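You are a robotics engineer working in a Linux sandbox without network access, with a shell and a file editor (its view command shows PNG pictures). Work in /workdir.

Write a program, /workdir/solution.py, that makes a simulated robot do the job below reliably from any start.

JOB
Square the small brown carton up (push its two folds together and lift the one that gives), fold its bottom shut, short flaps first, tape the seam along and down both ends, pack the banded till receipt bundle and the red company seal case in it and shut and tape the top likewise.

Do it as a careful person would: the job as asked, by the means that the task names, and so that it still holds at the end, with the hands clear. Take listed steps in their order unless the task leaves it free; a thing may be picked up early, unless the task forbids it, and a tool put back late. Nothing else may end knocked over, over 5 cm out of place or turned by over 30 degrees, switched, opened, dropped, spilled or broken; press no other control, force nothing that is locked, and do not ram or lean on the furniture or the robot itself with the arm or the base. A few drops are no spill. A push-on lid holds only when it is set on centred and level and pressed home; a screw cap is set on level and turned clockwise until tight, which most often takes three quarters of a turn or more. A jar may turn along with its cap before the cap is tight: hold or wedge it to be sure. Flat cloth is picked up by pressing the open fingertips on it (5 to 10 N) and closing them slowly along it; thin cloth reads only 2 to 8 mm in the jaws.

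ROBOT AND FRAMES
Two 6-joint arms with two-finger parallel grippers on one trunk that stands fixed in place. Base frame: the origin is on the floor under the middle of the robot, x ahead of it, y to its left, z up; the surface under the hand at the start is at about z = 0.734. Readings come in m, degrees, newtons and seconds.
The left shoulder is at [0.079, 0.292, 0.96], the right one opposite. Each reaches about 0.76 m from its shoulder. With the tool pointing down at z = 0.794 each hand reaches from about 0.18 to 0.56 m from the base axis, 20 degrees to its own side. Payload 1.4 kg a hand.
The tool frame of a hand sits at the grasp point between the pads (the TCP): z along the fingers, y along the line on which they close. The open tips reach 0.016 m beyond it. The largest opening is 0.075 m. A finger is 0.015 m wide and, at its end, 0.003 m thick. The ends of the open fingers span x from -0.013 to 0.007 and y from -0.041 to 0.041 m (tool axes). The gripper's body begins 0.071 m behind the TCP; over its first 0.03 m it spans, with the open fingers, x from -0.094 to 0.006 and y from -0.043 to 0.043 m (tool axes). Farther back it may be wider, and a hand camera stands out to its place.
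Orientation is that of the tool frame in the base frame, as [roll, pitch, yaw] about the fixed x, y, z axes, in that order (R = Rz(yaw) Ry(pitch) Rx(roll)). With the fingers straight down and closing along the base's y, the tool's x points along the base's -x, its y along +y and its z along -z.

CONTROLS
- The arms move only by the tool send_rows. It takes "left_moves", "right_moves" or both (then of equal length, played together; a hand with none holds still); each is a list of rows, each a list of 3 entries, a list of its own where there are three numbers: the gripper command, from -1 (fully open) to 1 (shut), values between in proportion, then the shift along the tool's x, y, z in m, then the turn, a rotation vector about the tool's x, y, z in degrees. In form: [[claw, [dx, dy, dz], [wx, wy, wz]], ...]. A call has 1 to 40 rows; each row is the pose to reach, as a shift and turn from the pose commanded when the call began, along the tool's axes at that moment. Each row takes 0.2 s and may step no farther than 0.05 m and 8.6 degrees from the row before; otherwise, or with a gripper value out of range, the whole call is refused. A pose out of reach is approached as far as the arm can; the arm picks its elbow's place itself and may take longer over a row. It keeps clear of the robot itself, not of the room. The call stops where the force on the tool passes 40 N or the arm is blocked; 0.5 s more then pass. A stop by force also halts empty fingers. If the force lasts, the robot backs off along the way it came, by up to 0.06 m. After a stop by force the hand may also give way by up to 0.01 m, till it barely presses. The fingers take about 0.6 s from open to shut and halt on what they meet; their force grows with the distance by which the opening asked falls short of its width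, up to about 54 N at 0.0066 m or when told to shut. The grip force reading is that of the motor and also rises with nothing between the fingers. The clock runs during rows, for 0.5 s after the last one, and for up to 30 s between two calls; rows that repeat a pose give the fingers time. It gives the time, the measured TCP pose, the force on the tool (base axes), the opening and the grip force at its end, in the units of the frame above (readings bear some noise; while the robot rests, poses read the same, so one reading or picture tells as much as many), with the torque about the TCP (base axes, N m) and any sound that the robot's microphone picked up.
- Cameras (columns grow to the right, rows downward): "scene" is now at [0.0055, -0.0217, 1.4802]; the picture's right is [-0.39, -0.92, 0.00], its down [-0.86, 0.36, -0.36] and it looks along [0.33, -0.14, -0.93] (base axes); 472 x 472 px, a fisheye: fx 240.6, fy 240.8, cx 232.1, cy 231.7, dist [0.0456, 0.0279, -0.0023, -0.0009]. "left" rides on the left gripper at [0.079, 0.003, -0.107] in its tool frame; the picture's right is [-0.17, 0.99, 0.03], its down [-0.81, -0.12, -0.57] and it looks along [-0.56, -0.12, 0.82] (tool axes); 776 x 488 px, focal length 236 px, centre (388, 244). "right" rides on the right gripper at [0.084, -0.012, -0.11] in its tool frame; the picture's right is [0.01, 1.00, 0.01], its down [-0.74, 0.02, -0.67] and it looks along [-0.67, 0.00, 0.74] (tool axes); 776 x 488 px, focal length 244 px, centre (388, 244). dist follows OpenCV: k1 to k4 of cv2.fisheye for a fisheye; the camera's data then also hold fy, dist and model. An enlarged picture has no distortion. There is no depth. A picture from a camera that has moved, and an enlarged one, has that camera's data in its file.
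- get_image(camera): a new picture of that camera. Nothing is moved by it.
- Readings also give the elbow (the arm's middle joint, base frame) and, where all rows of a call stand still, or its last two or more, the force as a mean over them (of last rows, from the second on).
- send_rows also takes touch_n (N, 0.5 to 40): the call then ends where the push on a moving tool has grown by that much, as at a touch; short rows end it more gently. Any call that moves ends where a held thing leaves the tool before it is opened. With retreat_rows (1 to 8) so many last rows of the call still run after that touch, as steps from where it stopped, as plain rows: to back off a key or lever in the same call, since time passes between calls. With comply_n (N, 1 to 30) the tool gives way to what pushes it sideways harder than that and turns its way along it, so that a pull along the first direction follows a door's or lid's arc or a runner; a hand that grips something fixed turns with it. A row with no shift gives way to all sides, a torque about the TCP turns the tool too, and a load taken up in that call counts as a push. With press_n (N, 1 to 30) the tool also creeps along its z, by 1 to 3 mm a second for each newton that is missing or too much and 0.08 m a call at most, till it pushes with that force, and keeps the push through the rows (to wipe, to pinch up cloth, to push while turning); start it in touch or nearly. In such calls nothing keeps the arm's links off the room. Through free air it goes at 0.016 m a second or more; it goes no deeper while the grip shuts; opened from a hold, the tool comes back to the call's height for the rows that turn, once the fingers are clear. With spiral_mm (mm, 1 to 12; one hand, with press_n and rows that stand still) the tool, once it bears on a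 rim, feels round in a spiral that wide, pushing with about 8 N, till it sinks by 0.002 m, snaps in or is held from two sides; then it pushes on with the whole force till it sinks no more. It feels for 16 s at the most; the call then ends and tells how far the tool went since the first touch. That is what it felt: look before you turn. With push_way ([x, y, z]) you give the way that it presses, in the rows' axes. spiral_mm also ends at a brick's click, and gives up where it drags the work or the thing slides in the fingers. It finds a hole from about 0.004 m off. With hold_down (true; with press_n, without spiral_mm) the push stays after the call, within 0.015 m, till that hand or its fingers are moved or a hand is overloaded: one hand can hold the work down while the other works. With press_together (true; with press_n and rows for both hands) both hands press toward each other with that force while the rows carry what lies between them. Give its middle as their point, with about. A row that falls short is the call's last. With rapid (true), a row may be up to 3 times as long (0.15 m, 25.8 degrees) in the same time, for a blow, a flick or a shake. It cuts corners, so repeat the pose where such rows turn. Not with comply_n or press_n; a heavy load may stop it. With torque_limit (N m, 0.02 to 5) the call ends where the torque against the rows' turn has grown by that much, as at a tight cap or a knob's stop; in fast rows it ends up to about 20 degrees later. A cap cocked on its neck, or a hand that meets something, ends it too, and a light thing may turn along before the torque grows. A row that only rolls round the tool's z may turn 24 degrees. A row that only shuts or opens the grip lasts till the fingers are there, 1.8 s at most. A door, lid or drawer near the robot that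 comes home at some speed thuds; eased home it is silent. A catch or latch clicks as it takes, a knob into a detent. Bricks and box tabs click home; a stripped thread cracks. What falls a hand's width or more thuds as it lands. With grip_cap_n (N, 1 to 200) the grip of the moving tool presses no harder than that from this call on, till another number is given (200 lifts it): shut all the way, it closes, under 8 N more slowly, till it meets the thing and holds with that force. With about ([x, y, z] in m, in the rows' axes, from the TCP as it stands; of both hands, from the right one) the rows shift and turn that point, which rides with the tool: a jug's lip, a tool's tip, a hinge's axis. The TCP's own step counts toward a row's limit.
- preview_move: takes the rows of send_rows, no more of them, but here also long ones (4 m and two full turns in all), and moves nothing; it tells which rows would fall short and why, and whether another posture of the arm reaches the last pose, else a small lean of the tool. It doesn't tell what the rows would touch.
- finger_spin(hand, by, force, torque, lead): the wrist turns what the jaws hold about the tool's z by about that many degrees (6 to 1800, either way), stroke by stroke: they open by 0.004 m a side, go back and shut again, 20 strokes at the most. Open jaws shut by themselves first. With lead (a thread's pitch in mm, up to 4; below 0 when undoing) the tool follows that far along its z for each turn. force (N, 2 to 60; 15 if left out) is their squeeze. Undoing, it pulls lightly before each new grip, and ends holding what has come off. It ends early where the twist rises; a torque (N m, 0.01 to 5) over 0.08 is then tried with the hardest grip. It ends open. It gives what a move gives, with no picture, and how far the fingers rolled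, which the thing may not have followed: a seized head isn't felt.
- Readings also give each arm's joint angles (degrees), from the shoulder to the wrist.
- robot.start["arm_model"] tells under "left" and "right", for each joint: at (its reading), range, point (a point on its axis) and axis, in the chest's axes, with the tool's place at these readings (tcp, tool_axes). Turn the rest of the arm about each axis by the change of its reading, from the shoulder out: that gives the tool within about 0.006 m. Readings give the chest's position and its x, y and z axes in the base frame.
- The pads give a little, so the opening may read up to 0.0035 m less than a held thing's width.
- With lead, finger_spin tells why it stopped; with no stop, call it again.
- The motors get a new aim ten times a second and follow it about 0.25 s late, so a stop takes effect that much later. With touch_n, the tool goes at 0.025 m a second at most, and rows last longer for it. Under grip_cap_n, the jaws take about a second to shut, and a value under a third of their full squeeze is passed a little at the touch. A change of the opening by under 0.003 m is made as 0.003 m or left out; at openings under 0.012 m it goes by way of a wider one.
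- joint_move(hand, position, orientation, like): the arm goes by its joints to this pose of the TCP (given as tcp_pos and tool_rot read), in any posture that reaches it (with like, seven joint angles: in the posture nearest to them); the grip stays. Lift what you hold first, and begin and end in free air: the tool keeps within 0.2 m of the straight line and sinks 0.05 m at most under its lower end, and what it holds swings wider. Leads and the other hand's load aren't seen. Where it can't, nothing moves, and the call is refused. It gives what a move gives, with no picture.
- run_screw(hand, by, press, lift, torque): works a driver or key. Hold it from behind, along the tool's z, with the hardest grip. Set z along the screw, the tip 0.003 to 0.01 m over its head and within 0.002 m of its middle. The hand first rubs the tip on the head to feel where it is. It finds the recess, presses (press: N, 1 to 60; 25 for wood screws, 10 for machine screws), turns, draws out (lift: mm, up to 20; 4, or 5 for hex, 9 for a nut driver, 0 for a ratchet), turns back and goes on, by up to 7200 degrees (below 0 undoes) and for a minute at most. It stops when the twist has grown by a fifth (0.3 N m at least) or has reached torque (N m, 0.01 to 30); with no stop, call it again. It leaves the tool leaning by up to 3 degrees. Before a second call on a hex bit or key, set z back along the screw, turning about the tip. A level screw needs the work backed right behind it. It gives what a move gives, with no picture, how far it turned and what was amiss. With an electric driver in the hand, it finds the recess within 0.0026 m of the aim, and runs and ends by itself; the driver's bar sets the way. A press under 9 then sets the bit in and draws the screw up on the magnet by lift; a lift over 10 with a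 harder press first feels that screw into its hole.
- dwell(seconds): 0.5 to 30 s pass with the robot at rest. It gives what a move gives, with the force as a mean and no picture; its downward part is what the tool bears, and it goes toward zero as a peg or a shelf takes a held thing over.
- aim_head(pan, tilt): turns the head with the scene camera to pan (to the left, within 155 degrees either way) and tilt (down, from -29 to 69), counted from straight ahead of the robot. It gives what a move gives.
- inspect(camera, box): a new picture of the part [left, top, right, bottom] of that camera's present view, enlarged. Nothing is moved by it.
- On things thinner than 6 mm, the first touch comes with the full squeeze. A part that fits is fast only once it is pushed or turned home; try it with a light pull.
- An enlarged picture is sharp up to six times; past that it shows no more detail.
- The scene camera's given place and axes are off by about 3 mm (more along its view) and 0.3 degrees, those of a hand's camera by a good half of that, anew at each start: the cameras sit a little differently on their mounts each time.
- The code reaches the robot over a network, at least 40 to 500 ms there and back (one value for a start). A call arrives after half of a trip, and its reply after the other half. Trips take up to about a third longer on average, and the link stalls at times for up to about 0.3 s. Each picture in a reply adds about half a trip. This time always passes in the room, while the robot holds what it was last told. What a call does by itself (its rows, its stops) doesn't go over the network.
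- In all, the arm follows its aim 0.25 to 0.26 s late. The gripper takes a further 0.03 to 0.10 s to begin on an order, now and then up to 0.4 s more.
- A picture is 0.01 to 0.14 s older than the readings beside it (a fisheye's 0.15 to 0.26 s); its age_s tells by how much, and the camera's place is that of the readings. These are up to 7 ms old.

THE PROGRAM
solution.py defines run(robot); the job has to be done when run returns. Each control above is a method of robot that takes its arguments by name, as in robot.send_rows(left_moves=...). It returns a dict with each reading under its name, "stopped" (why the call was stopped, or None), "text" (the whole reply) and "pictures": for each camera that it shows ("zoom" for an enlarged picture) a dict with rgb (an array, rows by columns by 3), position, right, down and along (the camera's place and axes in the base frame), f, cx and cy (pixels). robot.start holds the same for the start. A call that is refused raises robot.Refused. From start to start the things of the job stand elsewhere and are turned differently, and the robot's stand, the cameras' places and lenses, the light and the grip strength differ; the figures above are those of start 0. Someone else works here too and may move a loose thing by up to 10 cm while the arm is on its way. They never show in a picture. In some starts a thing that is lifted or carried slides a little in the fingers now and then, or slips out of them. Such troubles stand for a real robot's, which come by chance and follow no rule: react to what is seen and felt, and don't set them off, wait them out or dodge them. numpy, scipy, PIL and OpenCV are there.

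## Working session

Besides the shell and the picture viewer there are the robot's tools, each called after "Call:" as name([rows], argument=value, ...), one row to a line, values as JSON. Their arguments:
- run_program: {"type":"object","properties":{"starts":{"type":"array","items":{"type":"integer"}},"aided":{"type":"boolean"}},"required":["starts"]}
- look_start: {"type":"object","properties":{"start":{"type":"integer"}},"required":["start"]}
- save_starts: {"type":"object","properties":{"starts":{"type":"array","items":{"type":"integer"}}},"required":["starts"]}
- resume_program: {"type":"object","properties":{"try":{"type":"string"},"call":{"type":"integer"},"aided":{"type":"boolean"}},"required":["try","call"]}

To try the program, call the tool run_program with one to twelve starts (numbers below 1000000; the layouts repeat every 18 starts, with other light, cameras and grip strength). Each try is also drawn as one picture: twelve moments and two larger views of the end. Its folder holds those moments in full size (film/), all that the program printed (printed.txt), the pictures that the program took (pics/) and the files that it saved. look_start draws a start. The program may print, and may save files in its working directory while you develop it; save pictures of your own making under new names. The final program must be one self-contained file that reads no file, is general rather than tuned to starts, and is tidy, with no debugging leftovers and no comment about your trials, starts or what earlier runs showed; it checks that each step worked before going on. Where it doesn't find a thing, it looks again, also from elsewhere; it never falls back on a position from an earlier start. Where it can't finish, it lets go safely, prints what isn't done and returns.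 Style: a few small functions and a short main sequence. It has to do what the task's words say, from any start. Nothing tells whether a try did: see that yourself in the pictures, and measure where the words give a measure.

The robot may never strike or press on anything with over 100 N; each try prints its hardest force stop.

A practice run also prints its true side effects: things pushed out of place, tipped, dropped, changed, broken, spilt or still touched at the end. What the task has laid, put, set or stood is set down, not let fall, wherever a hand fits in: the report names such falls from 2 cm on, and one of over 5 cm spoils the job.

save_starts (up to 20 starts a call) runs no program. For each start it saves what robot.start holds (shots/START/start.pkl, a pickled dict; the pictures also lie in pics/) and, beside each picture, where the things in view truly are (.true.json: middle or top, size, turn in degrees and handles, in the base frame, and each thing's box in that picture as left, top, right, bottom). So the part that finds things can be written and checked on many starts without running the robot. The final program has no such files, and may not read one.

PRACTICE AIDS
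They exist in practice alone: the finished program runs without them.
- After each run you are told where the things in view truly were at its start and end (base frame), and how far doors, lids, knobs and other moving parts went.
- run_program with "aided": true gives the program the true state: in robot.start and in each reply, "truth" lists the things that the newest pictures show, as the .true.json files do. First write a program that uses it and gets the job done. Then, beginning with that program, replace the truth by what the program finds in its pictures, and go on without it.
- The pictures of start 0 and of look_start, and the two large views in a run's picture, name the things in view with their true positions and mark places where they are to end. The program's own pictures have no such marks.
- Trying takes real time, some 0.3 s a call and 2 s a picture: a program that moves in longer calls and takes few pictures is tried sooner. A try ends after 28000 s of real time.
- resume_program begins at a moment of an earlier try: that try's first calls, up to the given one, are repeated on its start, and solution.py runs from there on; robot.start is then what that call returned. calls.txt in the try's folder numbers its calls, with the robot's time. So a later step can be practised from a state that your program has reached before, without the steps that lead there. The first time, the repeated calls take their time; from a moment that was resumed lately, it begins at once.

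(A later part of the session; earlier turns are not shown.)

View /tmp/m.png

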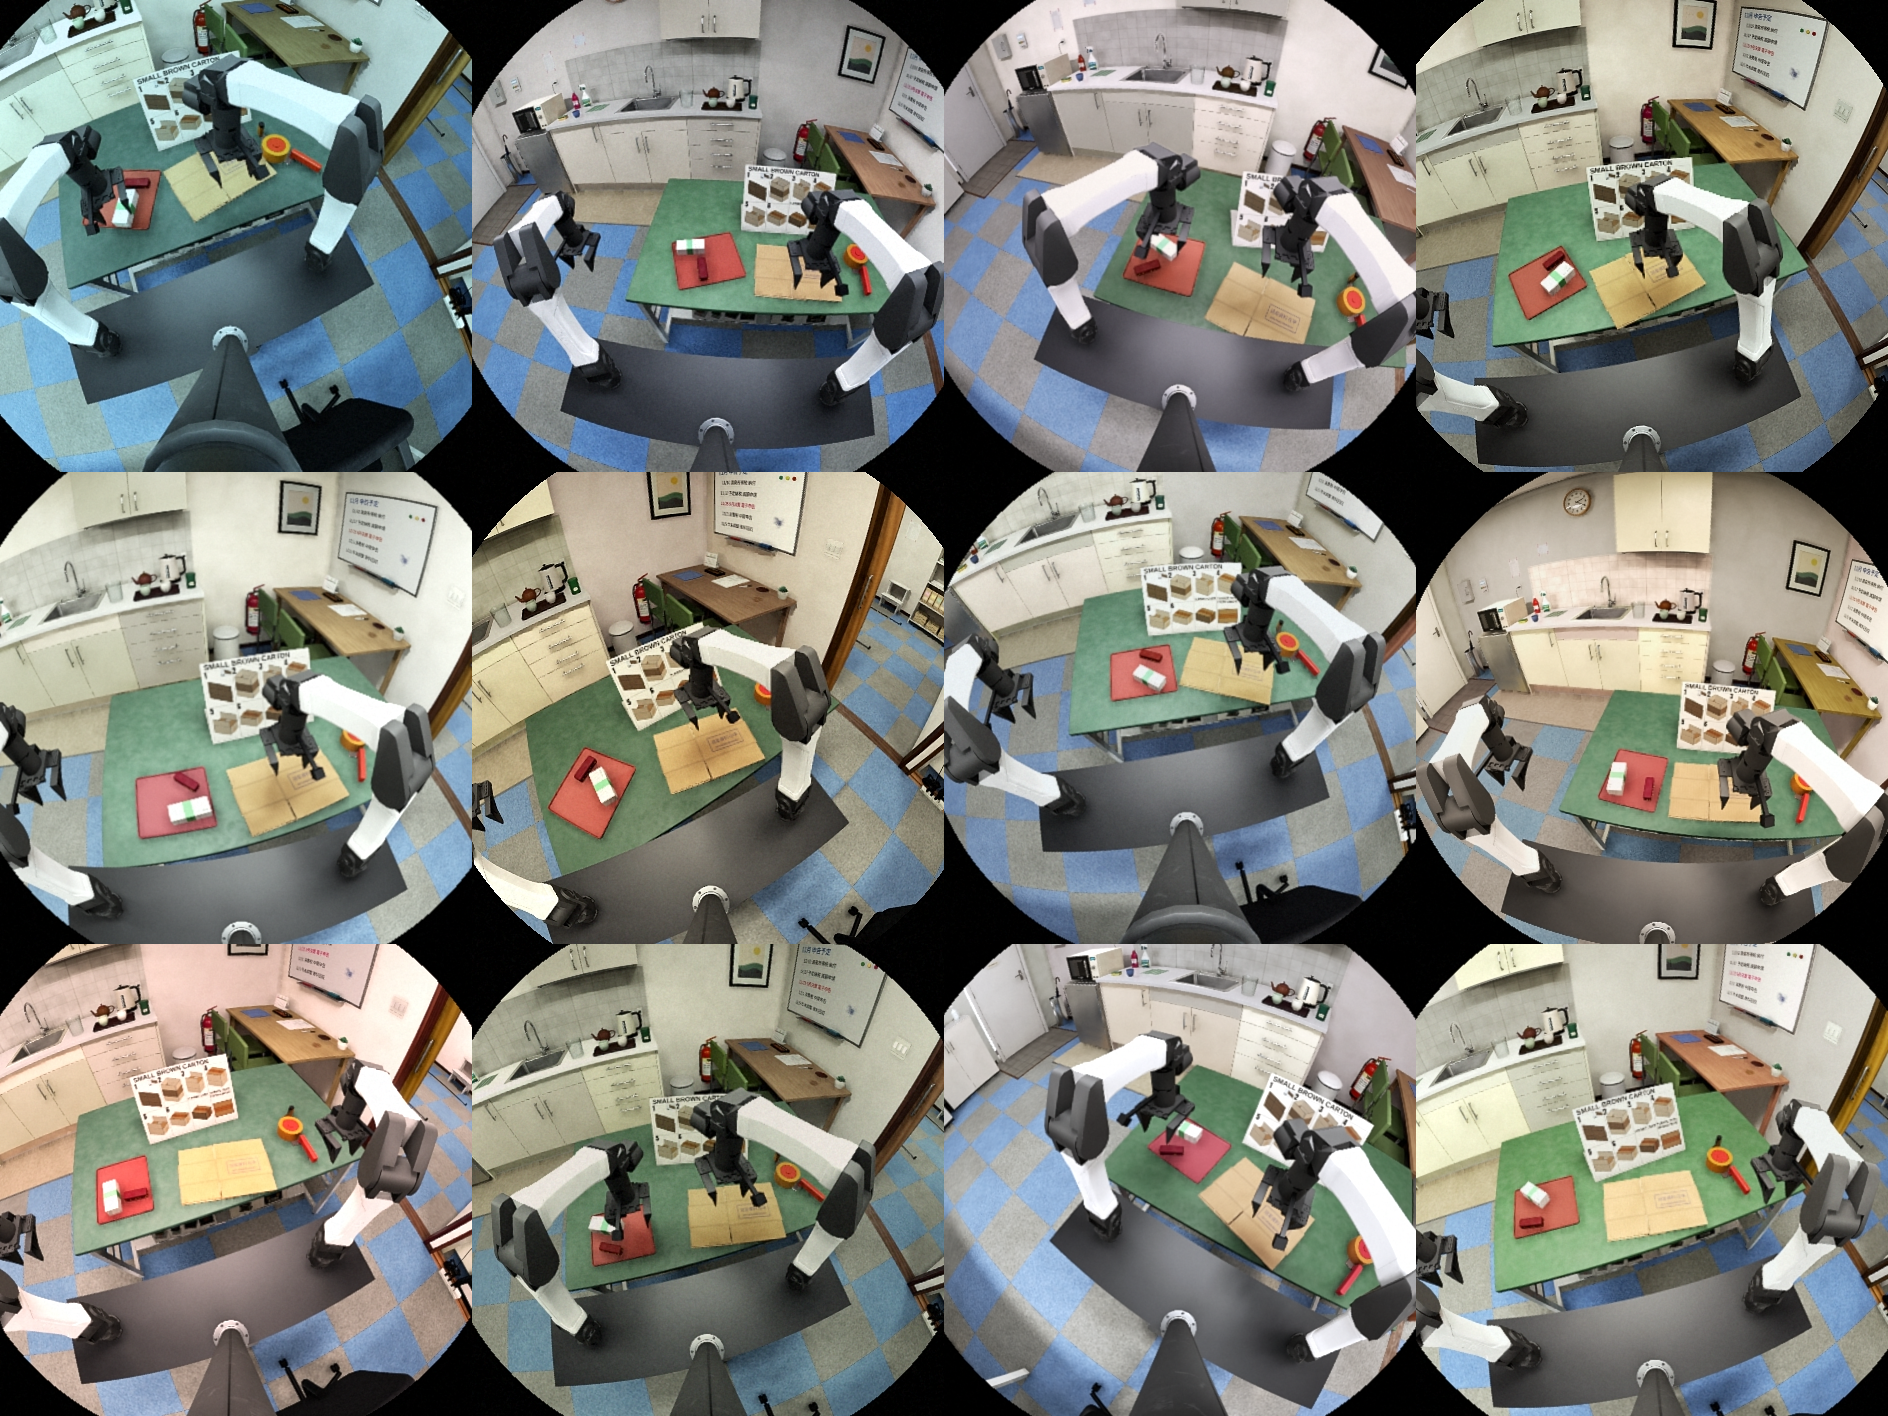

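```bash
cd /workdir; cat > solution.py <<'E'
def run(robot):
    r=robot.inspect(camera='scene',box=[150,130,270,250]); print(r['text']); print({k:v for k,v in r['pictures']['zoom'].items() if k!='rgb'}, r['pictures']['zoom']['rgb'].shape)
    r=robot.inspect(camera='scene',box=[270,180,350,260])
    r=robot.inspect(camera='scene',box=[180,205,300,325])
    r=robot.inspect(camera='scene',box=[90,220,170,300])
    r=robot.inspect(camera='scene',box=[60,100,380,380]); print({k:v for k,v in r['pictures']['zoom'].items() if k!='rgb'}, r['pictures']['zoom']['rgb'].shape)
    r=robot.send_rows(right_moves=[[-1,[0,0,-0.01],[0,0,0]]]); print(r['text']); print(r.keys(), r['pictures'].keys())
    print(r.get('truth'))
    r=robot.preview_move(right_moves=[[-1,[0,0,-0.01],[0,0,0]]]); print(r['text']); print(r.keys())
    print([a for a in dir(robot) if not a.startswith('_')])
E
```

```text
(no output)
```

Call:
run_program(starts=[11], aided=true)

```text
start 11: the program ran to its end; ended at 5 s after 7 calls; force stops 0; side effects: none; picture: runs/002_start11/film.png
truly, at the start (base frame, m): small brown carton middle [0.516, -0.062, 0.739], turned -95.0 degrees; banded till receipt bundle middle [0.648, 0.311, 0.762], turned 46.0 degrees; small brown carton inside top [0.471, -0.058, 0.815], turned -95.0 degrees; red company seal case middle [0.524, 0.325, 0.755], turned -95.0 degrees; small brown carton back bottom flap middle [0.415, -0.204, 0.748], turned to 0.0 degrees (shut 90.0, open 0.0); small brown carton back wall middle [0.504, -0.211, 0.748], turned to 178.0 degrees (shut 90.0, open 0.0); red tape gun middle [0.595, -0.471, 0.766], turned 5.0 degrees
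truly, at the end (base frame, m): small brown carton middle [0.516, -0.062, 0.739], turned -95.0 degrees; banded till receipt bundle middle [0.648, 0.311, 0.762], turned 46.0 degrees; small brown carton inside top [0.471, -0.058, 0.815], turned -95.0 degrees; red company seal case middle [0.524, 0.325, 0.755], turned -95.0 degrees; small brown carton back bottom flap middle [0.415, -0.204, 0.748], turned to 0.0 degrees (shut 90.0, open 0.0); small brown carton back wall middle [0.504, -0.211, 0.748], turned to 178.0 degrees (shut 90.0, open 0.0); red tape gun middle [0.595, -0.471, 0.766], turned 5.0 degrees
truly, parts that move: small brown carton back bottom flap turns from 90 (shut) to 0 (open) degrees: 0 at the start, 0 to 0 on the way, 0 at the end; small brown carton back wall turns from 90 (shut) to 0 (open) degrees: 178 at the start, 178 to 178 on the way, 178 at the end
: [0.2399, 0.486, 0.9792]
left_tool_rot: [179.8, -0.7, -179.2]
left_force: [0.7, 0.1, -0.5]
left_torque: [-0.05, 0.02, 0.0]
left_opening: 0.075
left_grip_force: 0.1
left_joint angles: [-39.5, 4.6, 0.0, 100.1, 75.7, 90.6, -38.7]
left_elbow: [0.092, 0.326, 1.223]
right_tcp_pos: [0.2784, -0.4342, 1.002]
right_tool_rot: [-179.6, -1.1, 179.3]
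right_force: [-3.5, 2.2, -4.7]
right_torque: [-0.02, -0.11, 0.02]
right_opening: 0.075
right_grip_force: 0.0
right_joint angles: [-26.7, 5.9, 0.0, 93.6, 81.3, 90.9, -26.0]
right_elbow: [0.1019, -0.3209, 1.2228]
right joints allow a turn about the tool's z of: [150.0, -90.0]
chest position: [0.0001, -0.0001, 0.96]
chest axes: [[1.0, 0.0, 0.0], [0.0, 1.0, 0.0], [0.0, 0.0, 1.0]]
head pan, tilt: [-14.8, 51.2]
dict_keys(['stopped', 'text', 'clock', 'left_tcp_pos', 'left_tool_rot', 'left_force', 'left_torque', 'left_opening', 'left_grip_force', 'left_joint angles', 'left_elbow', 'right_tcp_pos', 'right_tool_rot', 'right_force', 'right_torque', 'right_opening', 'right_grip_force', 'right_joint angles', 'right_elbow', "right joints allow a turn about the tool's z of", 'chest position', 'chest axes', 'head pan, tilt', 'truth', 'pictures']) dict_keys([])
[{'name': 'small brown carton', 'centre': [0.516, -0.062, 0.739], 'size': [0.21, 0.101, 0.004], 'yaw': -95.0, 'tilt': 0, 'foot_top_z': [0.737, 0.74]}, {'name': 'banded till receipt bundle', 'centre': [0.648, 0.311, 0.762], 'size': [0.119, 0.051, 0.042], 'yaw': 46.0, 'tilt': 0, 'foot_top_z': [0.741, 0.783]}, {'name': 'small brown carton inside', 'top': [0.471, -0.058, 0.815], 'size': [0.198, 0.138], 'yaw': -95.0}, {'name': 'red company seal case', 'centre': [0.524, 0.325, 0.755], 'size': [0.096, 0.034, 0.028], 'yaw': -95.0, 'tilt': 0, 'foot_top_z': [0.741, 0.769]}, {'name': 'small brown carton back bottom flap', 'centre': [0.415, -0.204, 0.748], 'handles': [[0.383, -0.236, 0.748]], 'moves': 'turns', 'axis': [-0.08, -1.0, 0.0], 'pivot': [0.453, -0.207, 0.748], 'now': 0.0, 'shut_open': [90.0, 0.0]}, {'name': 'small brown carton back wall', 'centre': [0.504, -0.211, 0.748], 'moves': 'turns', 'axis': [-1.0, 0.08, 0.0], 'pivot': [0.495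, -0.316, 0.746], 'now': 178.0, 'shut_open': [90.0, 0.0]}, {'name': 'red tape gun', 'centre': [0.595, -0.471, 0.766], 'size': [0.307, 0.125, 0.058], 'yaw': 5.0, 'tilt': 0, 'foot_top_z': [0.737, 0.795], 'handles': [[0.503, -0.497, 0.766]]}]
every row is in reach
dict_keys(['stopped', 'text', 'every row is in reach', 'truth', 'pictures'])
['Refused', 'start']
```

```bash
cd /workdir; ls -R runs | head -40; head -c 1500 runs/002_start11/printed.txt; cat runs/002_start11/calls.txt
```

```text
runs:
002_start11

runs/002_start11:
calls.txt
film
film.png
pics
printed.txt
solution.py

runs/002_start11/film:
00_0s.png
01_0s.png
02_0s.png
03_0s.png
04_0s.png
05_0s.png
06_5s.png
07_5s.png
08_5s.png
09_5s.png
10_5s.png
11_5s.png

runs/002_start11/pics:
000_left.json
000_left.png
000_right.json
000_right.png
000_scene.json
000_scene.png
001_zoom.json
001_zoom.png
002_zoom.json
002_zoom.png
003_zoom.json
003_zoom.png
004_zoom.json
004_zoom.png
3.58 times; it has an f, cx and cy of its own
{'position': array([ 0.0274, -0.0193,  1.5005]), 'right': array([-0.2549, -0.967 ,  0.    ]), 'down': array([-0.754 ,  0.1988, -0.6261]), 'along': array([ 0.6054, -0.1596, -0.7797]), 'f': 874.3, 'cx': 350.8, 'cy': 418.3, 'age_s': 0.216} (472, 472, 3)
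{'position': array([ 0.0274, -0.0193,  1.5005]), 'right': array([-0.2549, -0.967 ,  0.    ]), 'down': array([-0.754 ,  0.1988, -0.6261]), 'along': array([ 0.6054, -0.1596, -0.7797]), 'f': 272.2, 'cx': 272.2, 'cy': 227.5, 'age_s': 0.222} (472, 472, 3)
clock: 4.4
left_tcp_pos: [0.2399, 0.486, 0.9792]
left_tool_rot: [179.8, -0.7, -179.2]
left_force: [0.7, 0.1, -0.5]
left_torque: [-0.05, 0.02, 0.0]
left_opening: 0.075
left_grip_force: 0.1
left_joint angles: [-39.5, 4.6, 0.0, 100.1, 75.7, 90.6, -38.7]
left_elbow: [0.092, 0.326, 1.223]
right_tcp_pos: [0.2784, -0.4342, 1.002]
right_tool_rot: [-179.6, -1.1, 179.3]
right_force: [-3.5, 2.2, -4.7]
right_torque: [-0.02, -0.11, 0.02]
right_opening: 0.075
right_grip_force: 0.0
right_joint angles: [-26.7, 5.9, 0.0, 93.6, 81.3, 90.9, -26.0]
right_elbow: [0.1019, -0.3209, 1.2228]
right joints allow a turn about the tool's z of: [150.0, -90.0]
chest position: [0.0001, -0.0001, 0.96]
chest axes: [[1.0, 0.0, 0.0], [0.0, 1.0, 0.0], [0.0, 0.0, 1.0]]
head pan, tilt: [-14.8, 51.2]
dict_keys(['stopped', 'text', 'clock', 'left_tcp_pos', 'left_tool_rot', 'left_force', 'left_torque', 'left_opening', 'left_grip_force', 'left_joint angles', 'left_elbow', 'right_tc1 0.3 s inspect
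2 1.0 s inspect
3 1.6 s inspect
4 2.3 s inspect
5 3.0 s inspect
6 4.4 s send_rows
7 4.8 s preview_move
```

```bash
cd /workdir; mkdir -p tools; cat > tools/mont.py <<'E'
#!/usr/bin/env python3
"""mont.py out cols scale files... (file may have :l,t,r,b crop)"""
import sys
from PIL import Image, ImageDraw
out,cols,scale=sys.argv[1],int(sys.argv[2]),float(sys.argv[3])
ims=[]
for f in sys.argv[4:]:
    crop=None
    if ':' in f: f,c=f.split(':'); crop=[int(v) for v in c.split(',')]
    im=Image.open(f).convert('RGB')
    if crop: im=im.crop(crop)
    im=im.resize((int(im.width*scale),int(im.height*scale)),Image.LANCZOS)
    ImageDraw.Draw(im).text((3,3),f.split('/')[-1][:-4],fill=(255,255,0))
    ims.append(im)
w=max(i.width for i in ims);h=max(i.height for i in ims)
rows=(len(ims)+cols-1)//cols
W=Image.new('RGB',(w*min(cols,len(ims)),h*rows))
for i,im in enumerate(ims): W.paste(im,((i%cols)*w,(i//cols)*h))
W.save(out);print(W.size)
E
chmod +x tools/mont.py; tools/mont.py /tmp/m.png 2 1.6 runs/002_start11/pics/00[1-4]_zoom.png
```

```text
(1510, 1510)
```

View /tmp/m.png

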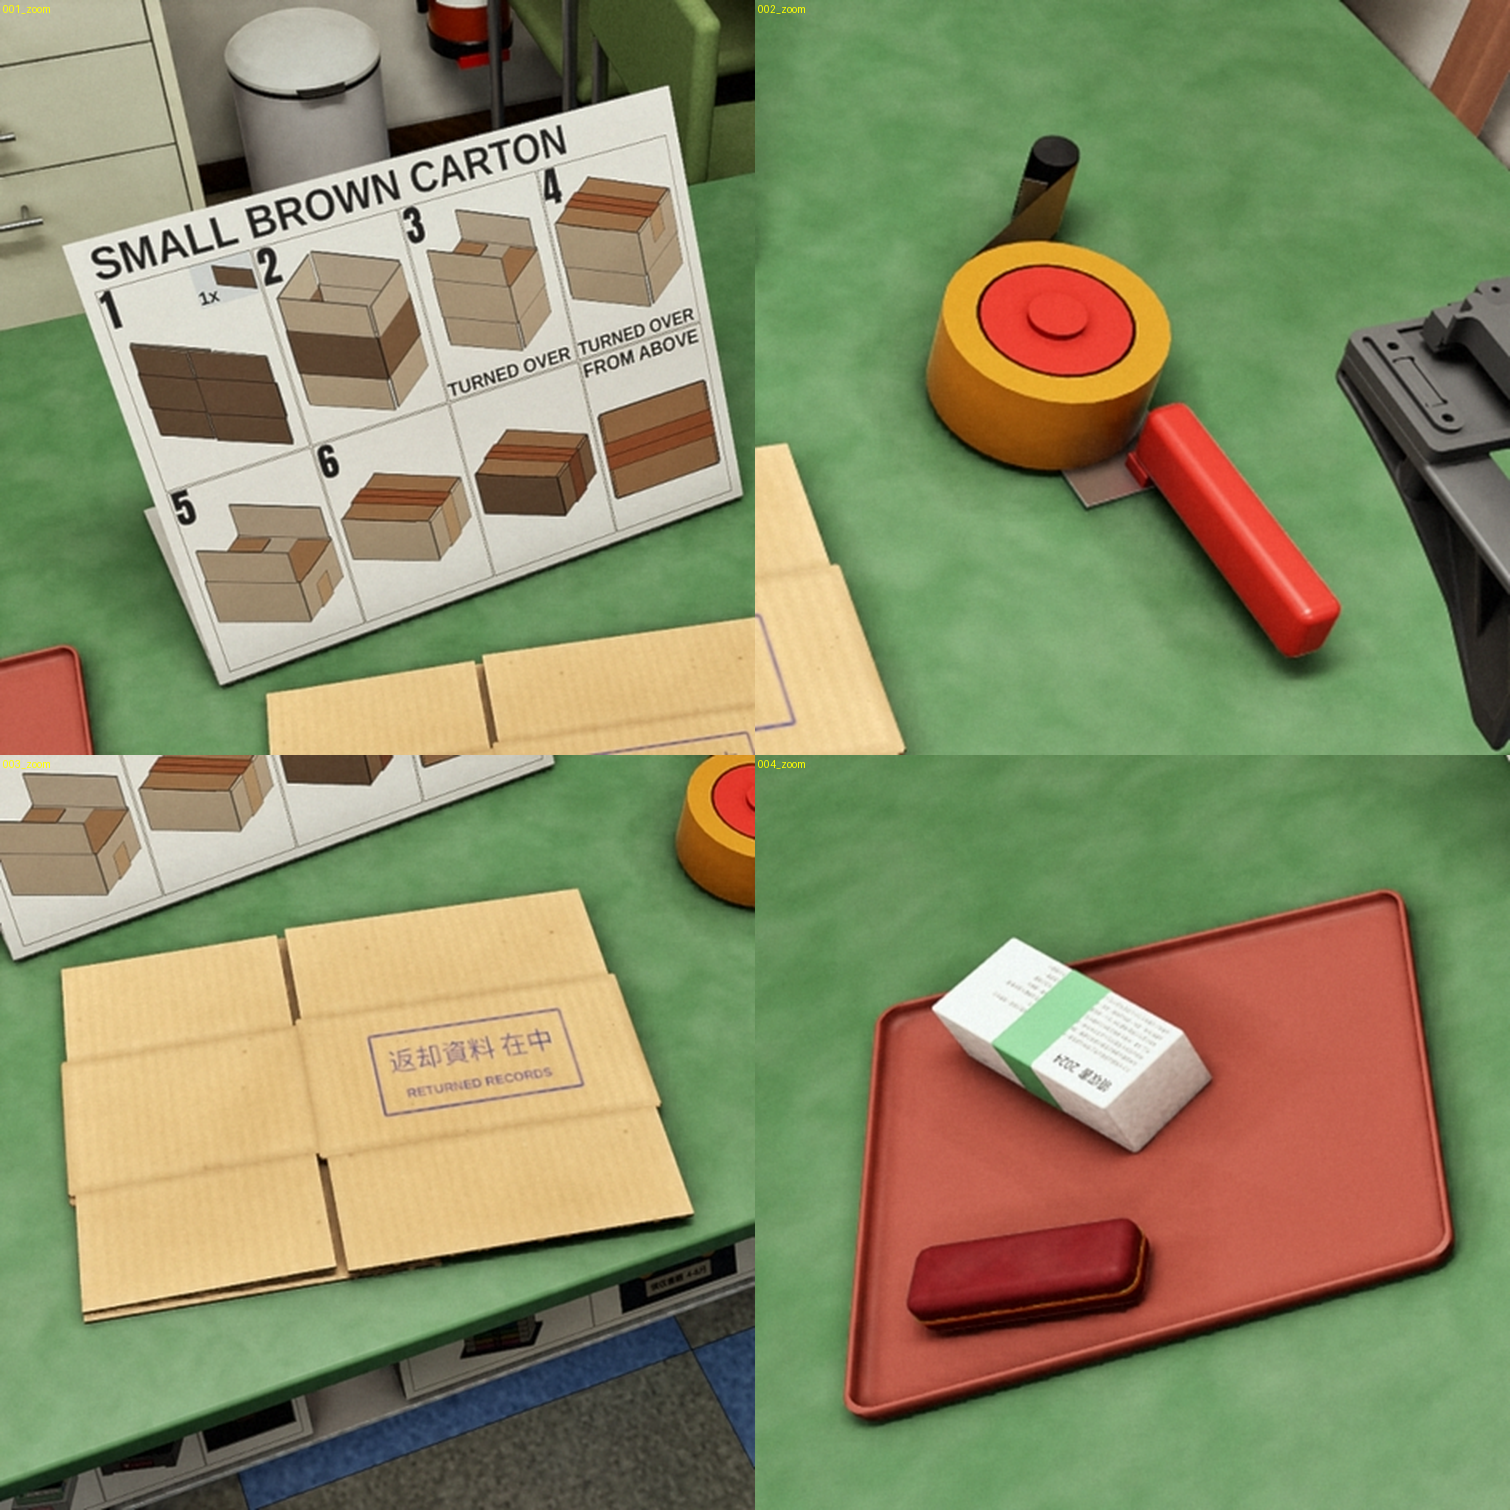

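View /workdir/runs/002_start11/film.png

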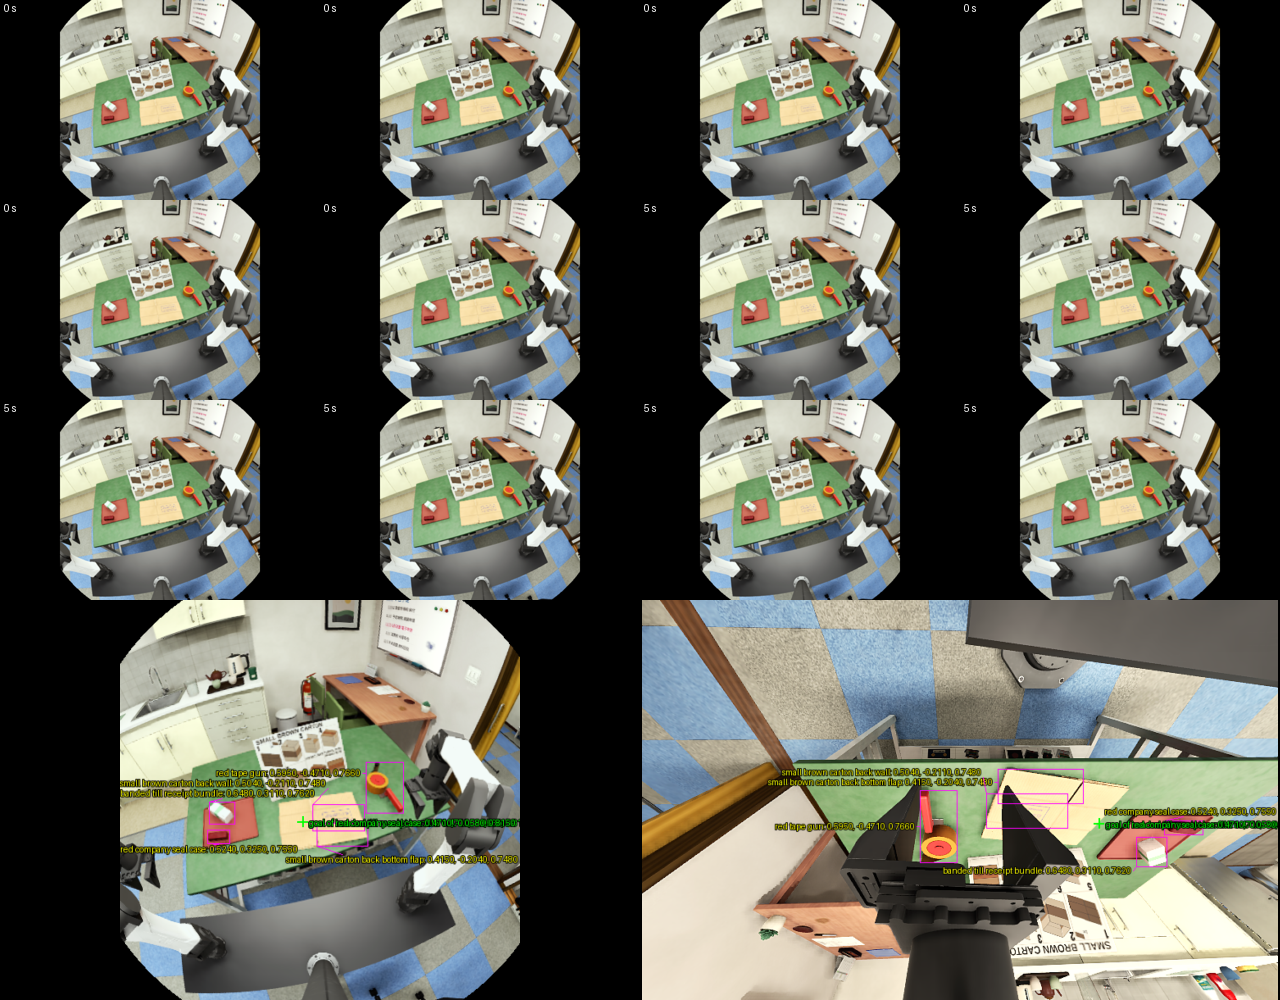

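```bash
cd /workdir; cat > tools/ortho.py <<'E'
import json,numpy as np,cv2,sys
def proj(cam,P):
    d=np.asarray(P,float)-cam['position']
    x,y,z=d@cam['right'],d@cam['down'],d@cam['along']
    if cam.get('model')=='fisheye':
        r=np.hypot(x,y)+1e-12; th=np.arctan2(r,z); k=cam['dist']
        t=th*(1+k[0]*th**2+k[1]*th**4+k[2]*th**6+k[3]*th**8)
        return np.stack([cam['cx']+cam['f']*t*x/r,cam['cy']+cam['fy']*t*y/r],-1)
    return np.stack([cam['cx']+cam['f']*x/z,cam['cy']+cam['f']*y/z],-1)
def load(p):
    c=json.load(open(p[:-4]+'.json'))
    for k in ('position','right','down','along'): c[k]=np.array(c[k])
    c['rgb']=cv2.imread(p)[:,:,::-1].copy()
    return c
def ortho(c,z,x0=0,x1=0.95,y0=-0.85,y1=0.55,s=0.003):
    X,Y=np.meshgrid(np.arange(x1,x0,-s),np.arange(y1,y0,-s),indexing='ij')
    uv=proj(c,np.stack([X,Y,X*0+z],-1)).astype(np.float32)
    return cv2.remap(c['rgb'],uv[...,0],uv[...,1],cv2.INTER_LINEAR)
if __name__=='__main__':
    ims=[]
    for s in range(18):
        o=ortho(load(f'shots/{s}/pics/000_scene.png'),0.735,s=0.0035)
        for x in np.arange(0.2,0.9,0.2): cv2.line(o,(0,int((0.95-x)/.0035)),(500,int((0.95-x)/.0035)),(255,255,255),1)
        for y in (-0.6,-0.3,0,0.3): cv2.line(o,(int((0.55-y)/.0035),0),(int((0.55-y)/.0035),400),(255,255,255),1)
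        cv2.putText(o,str(s),(5,25),0,0.9,(255,255,0),2)
        ims.append(o)
    ims+= [ims[0]*0]*2
    cv2.imwrite('/tmp/m.png',np.vstack([np.hstack(ims[i:i+4]) for i in range(0,20,4)])[:,:,::-1])
E
python3 tools/ortho.py; python3 -c "import matplotlib" ; python3 -c "import scipy,cv2,numpy;print(scipy.__version__,cv2.__version__,numpy.__version__)"; which gcc g++ cc
```

```text
1.16.1 4.12.0 2.3.5Traceback (most recent call last):
  File "<string>", line 1, in <module>
    import matplotlib
ModuleNotFoundError: No module named 'matplotlib'
which: no gcc in (/usr/local/sbin:/usr/local/bin:/usr/sbin:/usr/bin:/sbin:/bin)
which: no g++ in (/usr/local/sbin:/usr/local/bin:/usr/sbin:/usr/bin:/sbin:/bin)
which: no cc in (/usr/local/sbin:/usr/local/bin:/usr/sbin:/usr/bin:/sbin:/bin)
```

View /tmp/m.png

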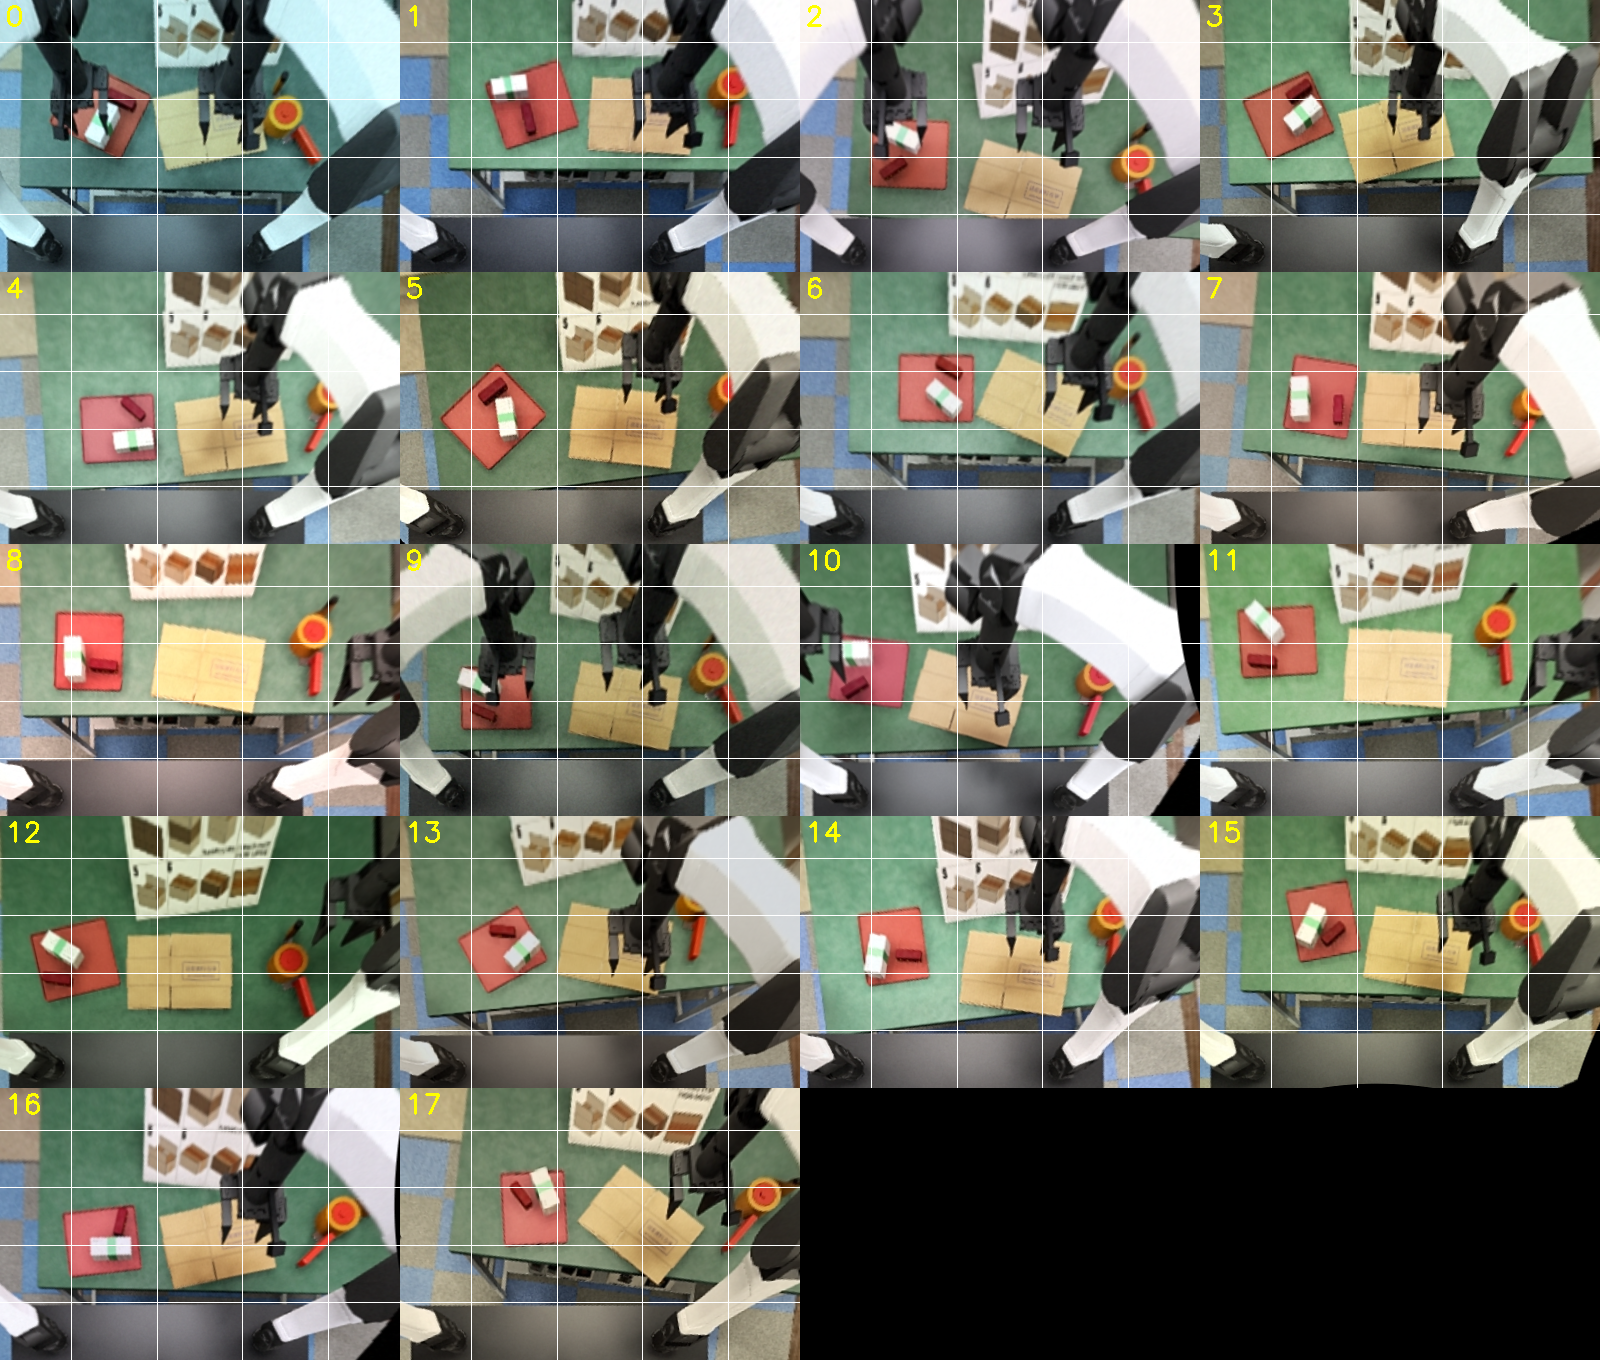

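```bash
cd /workdir; mkdir -p dev; cat > dev/base.py <<'E'
import numpy as np
import cv2
from scipy.spatial.transform import Rotation
from scipy.optimize import least_squares

X, Y, Z = np.eye(3)
SIDES = ('left', 'right')
OPEN, SHUT = -1.0, 1.0


def unit(v):
    v = np.asarray(v, float)
    return v / np.linalg.norm(v)


def rot(axis, deg):
    return Rotation.from_rotvec(unit(axis) * np.radians(deg)).as_matrix()


def rotvec(R):
    return np.degrees(Rotation.from_matrix(R).as_rotvec())


def pose(p=(0, 0, 0), R=np.eye(3)):
    T = np.eye(4)
    T[:3, :3], T[:3, 3] = R, p
    return T


def axes(z, x):
    z = unit(z)
    x = unit(np.asarray(x, float) - z * np.dot(x, z))
    return np.column_stack([x, np.cross(z, x), z])


def inv(T):
    return pose(-T[:3, :3].T @ T[:3, 3], T[:3, :3].T)


def at(T, p):
    return np.asarray(p, float) @ T[:3, :3].T + T[:3, 3]


def shifted(T, d):
    return pose(T[:3, 3] + d, T[:3, :3])


def turned(T, point, axis, deg):
    R = rot(axis, deg)
    return pose(point + R @ (T[:3, 3] - point), R @ T[:3, :3])


def blend(A, B, t):
    w = Rotation.from_matrix(A[:3, :3].T @ B[:3, :3]).as_rotvec()
    return pose(A[:3, 3] + t * (B[:3, 3] - A[:3, 3]), A[:3, :3] @ Rotation.from_rotvec(t * w).as_matrix())


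def gap(A, B):
    return np.linalg.norm(A[:3, 3] - B[:3, 3]), np.linalg.norm(rotvec(A[:3, :3].T @ B[:3, :3]))


def claw(width):
    return float(np.clip(1 - 2 * width / 0.075, -1, 1))


BASE = {'left': np.array([0.06, 0.3, 0.96]), 'right': np.array([0.06, -0.3, 0.96])}
LIMITS = np.array([[-148, 148], [-88, 118], [2, 175], [-88, 88], [-88, 88], [-118, 118]], float)
UPPER, FORE, BEND, WRIST, HAND = 0.264, 0.2523, 13.76, 0.074, np.array([0.0445, 0, 0.166])


def joints(side, T):
    """Joint angles (pan, shoulder, elbow, pitch, yaw, roll) and the stretch, 1 at the end of the reach."""
    R = T[:3, :3]
    w = T[:3, 3] - R @ HAND - BASE[side]
    pan = np.arctan2(w[1], w[0])
    out, across = np.array([np.cos(pan), np.sin(pan), 0]), np.array([-np.sin(pan), np.cos(pan), 0])
    z = R[:, 2]
    pitch, yaw = np.arctan2(z @ out, z[2]) % (2 * np.pi), np.arcsin(np.clip(z @ across, -1, 1))
    x0 = out * np.cos(pitch) - Z * np.sin(pitch)
    roll = np.arctan2(np.cross(x0, R[:, 0]) @ z, x0 @ R[:, 0])
    r, h = w @ out - 0.02 - WRIST * np.sin(pitch), w[2] - WRIST * np.cos(pitch)
    d = np.hypot(r, h)
    elbow = np.arccos(np.clip((d * d - UPPER ** 2 - FORE ** 2) / (2 * UPPER * FORE), -1, 1))
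    shoulder = np.arctan2(r, h) - np.arctan2(FORE * np.sin(elbow), UPPER + FORE * np.cos(elbow))
    q = np.degrees([pan, shoulder, elbow, pitch - shoulder - elbow, yaw, roll]) + [0, 0, BEND, -BEND, 0, 0]
    return q, d / (UPPER + FORE)


def links(side, q):
    """Shoulder, elbow, pitch joint and wrist points, and the tool's pose."""
    Rp = rot(Z, q[0])
    s = BASE[side] + Rp @ X * 0.02
    e = s + Rp @ rot(Y, q[1]) @ Z * UPPER
    p = e + Rp @ rot(Y, q[1] + q[2] - BEND) @ Z * FORE
    Rw = Rp @ rot(Y, q[1] + q[2] + q[3])
    w = p + Rw @ Z * WRIST
    R = Rw @ rot(X, -q[4]) @ rot(Z, q[5])
    return [s, e, p, w], pose(w + R @ HAND, R)


def margin(side, T):
    """Degrees left to the nearest joint limit; below 0 out of reach."""
    q, stretch = joints(side, T)
    return min((q - LIMITS[:, 0]).min(), (LIMITS[:, 1] - q).min(), (0.995 - stretch) * 500)


def project(cam, P):
    d = np.asarray(P, float) - cam['position']
    x, y, z = d @ cam['right'], d @ cam['down'], d @ cam['along']
    if cam.get('model') == 'fisheye':
        r = np.hypot(x, y) + 1e-12
        t = np.arctan2(r, z)
        t = t * np.polyval(list(cam['dist'])[::-1] + [1], t * t)
        return np.stack([cam['cx'] + cam['f'] * t * x / r, cam['cy'] + cam['fy'] * t * y / r], -1)
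    return np.stack([cam['cx'] + cam['f'] * x / z, cam['cy'] + cam['f'] * y / z], -1)


def rays(cam, uv):
    uv = np.asarray(uv, float)
    return ((uv[..., :1] - cam['cx']) / cam['f'] * cam['right'] + (uv[..., 1:] - cam['cy']) / cam['f'] * cam['down']
            + cam['along'])


def on_level(cam, uv, z):
    d = rays(cam, uv)
    return cam['position'] + d * (z - cam['position'][2]) / d[..., 2:]


class Rig:
    def __init__(self, robot):
        self.robot, self.last = robot, robot.start
        self.cmd = {s: self.read(s) for s in SIDES}
        self.grip = {s: claw(self.opening(s)) if self.last[s + '_grip_force'] < 3 else SHUT for s in SIDES}
        self.scene = None

    def read(self, side):
        R = Rotation.from_euler('xyz', self.last[side + '_tool_rot'], degrees=True).as_matrix()
        return pose(self.last[side + '_tcp_pos'], R)

    def opening(self, side):
        return self.last[side + '_opening']

    def force(self, side):
        return np.array(self.last[side + '_force'])

    def move(self, left=None, right=None, grips=None, speed=0.15, spin=35, rest=0, **options):
        """Takes one hand or both through poses (base frame); lists of equal length are played together."""
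        ways = {s: list(np.reshape(w, (-1, 4, 4))) for s, w in zip(SIDES, (left, right)) if w is not None}
        self.grip.update(grips or {})
        for s in grips or {}:
            ways.setdefault(s, [self.cmd[s]])
        count = max(map(len, ways.values()))
        ways = {s: [self.cmd[s]] + w + [w[-1]] * (count - len(w) + rest) for s, w in ways.items()}
        rows = {s: [] for s in ways}
        for i in range(count + rest):
            far, turn = np.max([gap(w[i], w[i + 1]) for w in ways.values()], 0)
            n = int(max(far / (0.2 * speed), turn / (0.2 * spin)) - 1e-6) + 1
            for s, w in ways.items():
                rows[s] += [blend(w[i], w[i + 1], (k + 1) / n) for k in range(n)]
        for i in range(0, len(next(iter(rows.values()))), 40):
            moves = {}
            for s in rows:
                steps = [inv(self.cmd[s]) @ T for T in rows[s][i:i + 40]]
                moves[s + '_moves'] = [[self.grip[s], D[:3, 3].tolist(), rotvec(D[:3, :3]).tolist()] for D in steps]
            self.last = self.robot.send_rows(**moves, **options)
            for s in rows:
                self.cmd[s] = self.read(s) if self.last['stopped'] else rows[s][i:i + 40][-1]
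            if self.last['stopped']:
                break
        return self.last['stopped']

    def jump(self, side, T):
        angles = Rotation.from_matrix(T[:3, :3]).as_euler('xyz', degrees=True)
        self.last = self.robot.joint_move(hand=side, position=T[:3, 3].tolist(), orientation=angles.tolist())
        self.cmd[side] = self.read(side) if self.last['stopped'] else T
        return self.last['stopped']

    def aim(self, point):
        d = np.asarray(point) - [0.0, -0.02, 1.5]
        self.last = self.robot.aim_head(pan=float(np.degrees(np.arctan2(d[1], d[0]))),
                                        tilt=float(min(68, np.degrees(np.arctan2(-d[2], np.hypot(*d[:2]))))))
        self.scene = self.robot.get_image(camera='scene')['pictures']['scene']

    def zoom(self, point, radius):
        if self.scene is None:
            self.scene = self.robot.get_image(camera='scene')['pictures']['scene']
        half = self.scene['f'] * np.arctan2(radius, np.linalg.norm(point - self.scene['position']))
        u, v = np.clip(project(self.scene, point), half, 471 - half)
        self.seen = self.robot.inspect(camera='scene', box=[int(u - half), int(v - half), int(u + half), int(v + half)])
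        return self.seen['pictures']['zoom']

E
cat > dev/dbg.py <<'E'
np.set_printoptions(precision=4, suppress=True, linewidth=200)
def show(g, tag='', sides=SIDES):
    for s in sides:
        T = g.read(s); C = g.cmd[s]
        print(tag, s[0], 't%.0f' % g.last['clock'], 'p', T[:3,3], 'err', np.round((T[:3,3]-C[:3,3])*1000,1), np.round(rotvec(T[:3,:3]@C[:3,:3].T),1), 'F', g.force(s), 'op', g.opening(s), g.last[s+'_grip_force'], g.last['stopped'] or '')
    for l in g.last['text'].split('\n'):
        if not l.startswith(('left_','right_','clock','chest','head','left joints','right joints')): print('    >>', l)
def truth(r):
    return {t['name'].replace('small brown carton','c').strip(): t for t in r.get('truth', [])}
def brief(r):
    o=[]
    for n,t in truth(r).items():
        if 'now' in t: o.append('%s=%.0f' % (''.join(w[0] for w in n.split()[1:]).upper(), t['now']))
        elif n=='c' or 'gun' in n: o.append('%s %s y%s t%s' % (n[-3:], t['centre'], t['yaw'], t.get('tilt')))
    print('   T:', ' '.join(o))
E
cat > b.sh <<'E'
#!/bin/bash
# b.sh part1 part2 ... : concatenates dev parts into solution.py
cd /workdir; : > solution.py; for p in "$@"; do cat dev/$p.py >> solution.py; echo >> solution.py; done; python3 -c "import solution"
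E
chmod +x b.sh; cd dev; python3 -c "
from base import *
import pickle
np.set_printoptions(precision=2,suppress=True)
for s in (0,5,11):
  st=pickle.load(open(f'../shots/{s}/start.pkl','rb'))
  class R: start=st
  g=Rig(R)
  for sd in SIDES:
    q,_=joints(sd,g.cmd[sd]);print(q,st[sd+'_joint angles'], gap(links(sd,q)[1],g.cmd[sd]))
"
cat > e1.py <<'E'
def run(robot):
    g=Rig(robot); T=truth(robot.start); gun=T['red tape gun']; print(gun)
    G=pose(gun['centre'],rot(Z,gun['yaw']))
    g.aim(G[:3,3])
    g.zoom(at(G,[0.09,0,0]),0.1)
    # look at the head of the gun by hand camera
    cam=pose([0.084,-0.012,-0.11],np.column_stack([[0,1,0],[-.74,0,-.67],[-.67,0,.74]]))
    head=at(G,[0.10,0,0])
    for p,z,x in [([0.60,-0.45,0.86],[0.5,0,-1],[-1,0,0]),([0.60,-0.42,0.83],[0.5,0,-1],[0,1,0]),([0.60,-0.54,0.83],[0.6,0,-1],[0,-1,0]),([0.69,-0.47,0.85],[1,0,-0.7],[0,-1,0]),([0.69,-0.47,0.85],[1,0,-0.7],[-1,0,0]),([0.69,-0.46,0.84],[1,0,-0.7],[0,1,0])]:
        P=pose(p,axes(z,x)); print(joints('right',P))
        g.move(right=shifted(g.cmd['right'],[0,0,0.95-g.cmd['right'][2,3]]))
        g.jump('right',shifted(P,Z*0.1)); show(g,'jump',['right'])
        g.move(right=P); show(g,'move',['right']); print(g.last['right_joint angles'])
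        c=robot.get_image(camera='right')['pictures']['right']
        u,v=project(c,head); robot.inspect(camera='right',box=[int(max(0,u-150)),int(max(0,v-100)),int(min(775,u+150)),int(min(487,v+100))])
E
cd ..; ./b.sh base dbg e1
```

```text
[-22.03  22.11  86.24  71.62  -0.63 -21.43] [22.1, 22.0, 0.0, 86.4, 71.6, 89.4, 21.5] (np.float64(5.551115123125783e-17), np.float64(1.4272551927611195e-14))
[27.24  9.76 87.28 83.04  0.72 26.74] [27.3, 9.7, 0.0, 87.3, 83.1, 89.3, 26.8] (np.float64(1.0007415106216802e-16), np.float64(1.2560843521275707e-14))
[31.23 24.33 82.27 72.86  0.14 30.23] [-31.3, 24.2, 0.0, 82.3, 72.9, 90.1, -30.3] (np.float64(1.6653345369377348e-16), np.float64(1.0571504481390432e-14))
[12.71 19.27 84.84 75.91  0.82 12.21] [12.8, 19.2, 0.0, 84.9, 75.9, 89.2, 12.3] (np.float64(3.554447978966673e-16), np.float64(1.1585455049145549e-14))
[ 39.36   4.65 100.13  75.64   0.59  38.56] [-39.5, 4.6, 0.0, 100.1, 75.7, 90.6, -38.7] (np.float64(1.3877787807814457e-16), np.float64(2.3229765939270247e-14))
[-26.8    5.83  95.27  79.93  -0.84 -26.09] [-26.7, 5.8, 0.0, 95.2, 80.0, 90.9, -26.0] (np.float64(2.2887833992611187e-16), np.float64(9.731178320368916e-15))
```

Call:
run_program(starts=[11], aided=true)

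```text
start 11: the program crashed; ended at 5 s after 5 calls; force stops 0; side effects: none; picture: runs/003_start11/film.png
truly, at the start (base frame, m): small brown carton middle [0.516, -0.062, 0.739], turned -95.0 degrees; banded till receipt bundle middle [0.648, 0.311, 0.762], turned 46.0 degrees; small brown carton inside top [0.471, -0.058, 0.815], turned -95.0 degrees; red company seal case middle [0.524, 0.325, 0.755], turned -95.0 degrees; small brown carton back bottom flap middle [0.415, -0.204, 0.748], turned to 0.0 degrees (shut 90.0, open 0.0); small brown carton back wall middle [0.504, -0.211, 0.748], turned to 178.0 degrees (shut 90.0, open 0.0); red tape gun middle [0.595, -0.471, 0.766], turned 5.0 degrees
truly, at the end (base frame, m): small brown carton middle [0.516, -0.062, 0.739], turned -95.0 degrees; banded till receipt bundle middle [0.648, 0.311, 0.762], turned 46.0 degrees; small brown carton inside top [0.471, -0.058, 0.815], turned -95.0 degrees; red company seal case middle [0.524, 0.325, 0.755], turned -95.0 degrees; small brown carton back bottom flap middle [0.415, -0.204, 0.748], turned to 0.0 degrees (shut 90.0, open 0.0); small brown carton back wall middle [0.504, -0.211, 0.748], turned to 178.0 degrees (shut 90.0, open 0.0); red tape gun middle [0.595, -0.471, 0.766], turned 5.0 degrees; small brown carton back top flap middle [0.592, -0.218, 0.748], turned to 0.0 degrees (shut 90.0, open 0.0)
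truly, parts that move: small brown carton back bottom flap turns from 90 (shut) to 0 (open) degrees: 0 at the start, 0 to 0 on the way, 0 at the end; small brown carton back wall turns from 90 (shut) to 0 (open) degrees: 178 at the start, 178 to 178 on the way, 178 at the end; small brown carton back top flap turns from 90 (shut) to 0 (open) degrees: 0 at the start, 0 to 0 on the way, 0 at the end
{'name': 'red tape gun', 'centre': [0.595, -0.471, 0.766], 'size': [0.307, 0.125, 0.058], 'yaw': 5.0, 'tilt': 0, 'foot_top_z': [0.737, 0.795], 'handles': [[0.503, -0.497, 0.766]]}
(array([-16.5255,  57.6931,  47.4274,  49.2689,   7.3082, -14.8623]), np.float64(0.9571717968905277))
Traceback (most recent call last):
  File "solution.py", line 220, in run
    g.jump('right',shifted(P,Z*0.1)); show(g,'jump',['right'])
    ~~~~~~^^^^^^^^^^^^^^^^^^^^^^^^^^
  File "solution.py", line 174, in jump
    self.last = self.robot.joint_move(hand=side, position=T[:3, 3].tolist(), orientation=angles.tolist())
                ~~~~~~~~~~~~~~~~~~~~~^^^^^^^^^^^^^^^^^^^^^^^^^^^^^^^^^^^^^^^^^^^^^^^^^^^^^^^^^^^^^^^^^^^^
Refused: it found no way there; nothing moved
```

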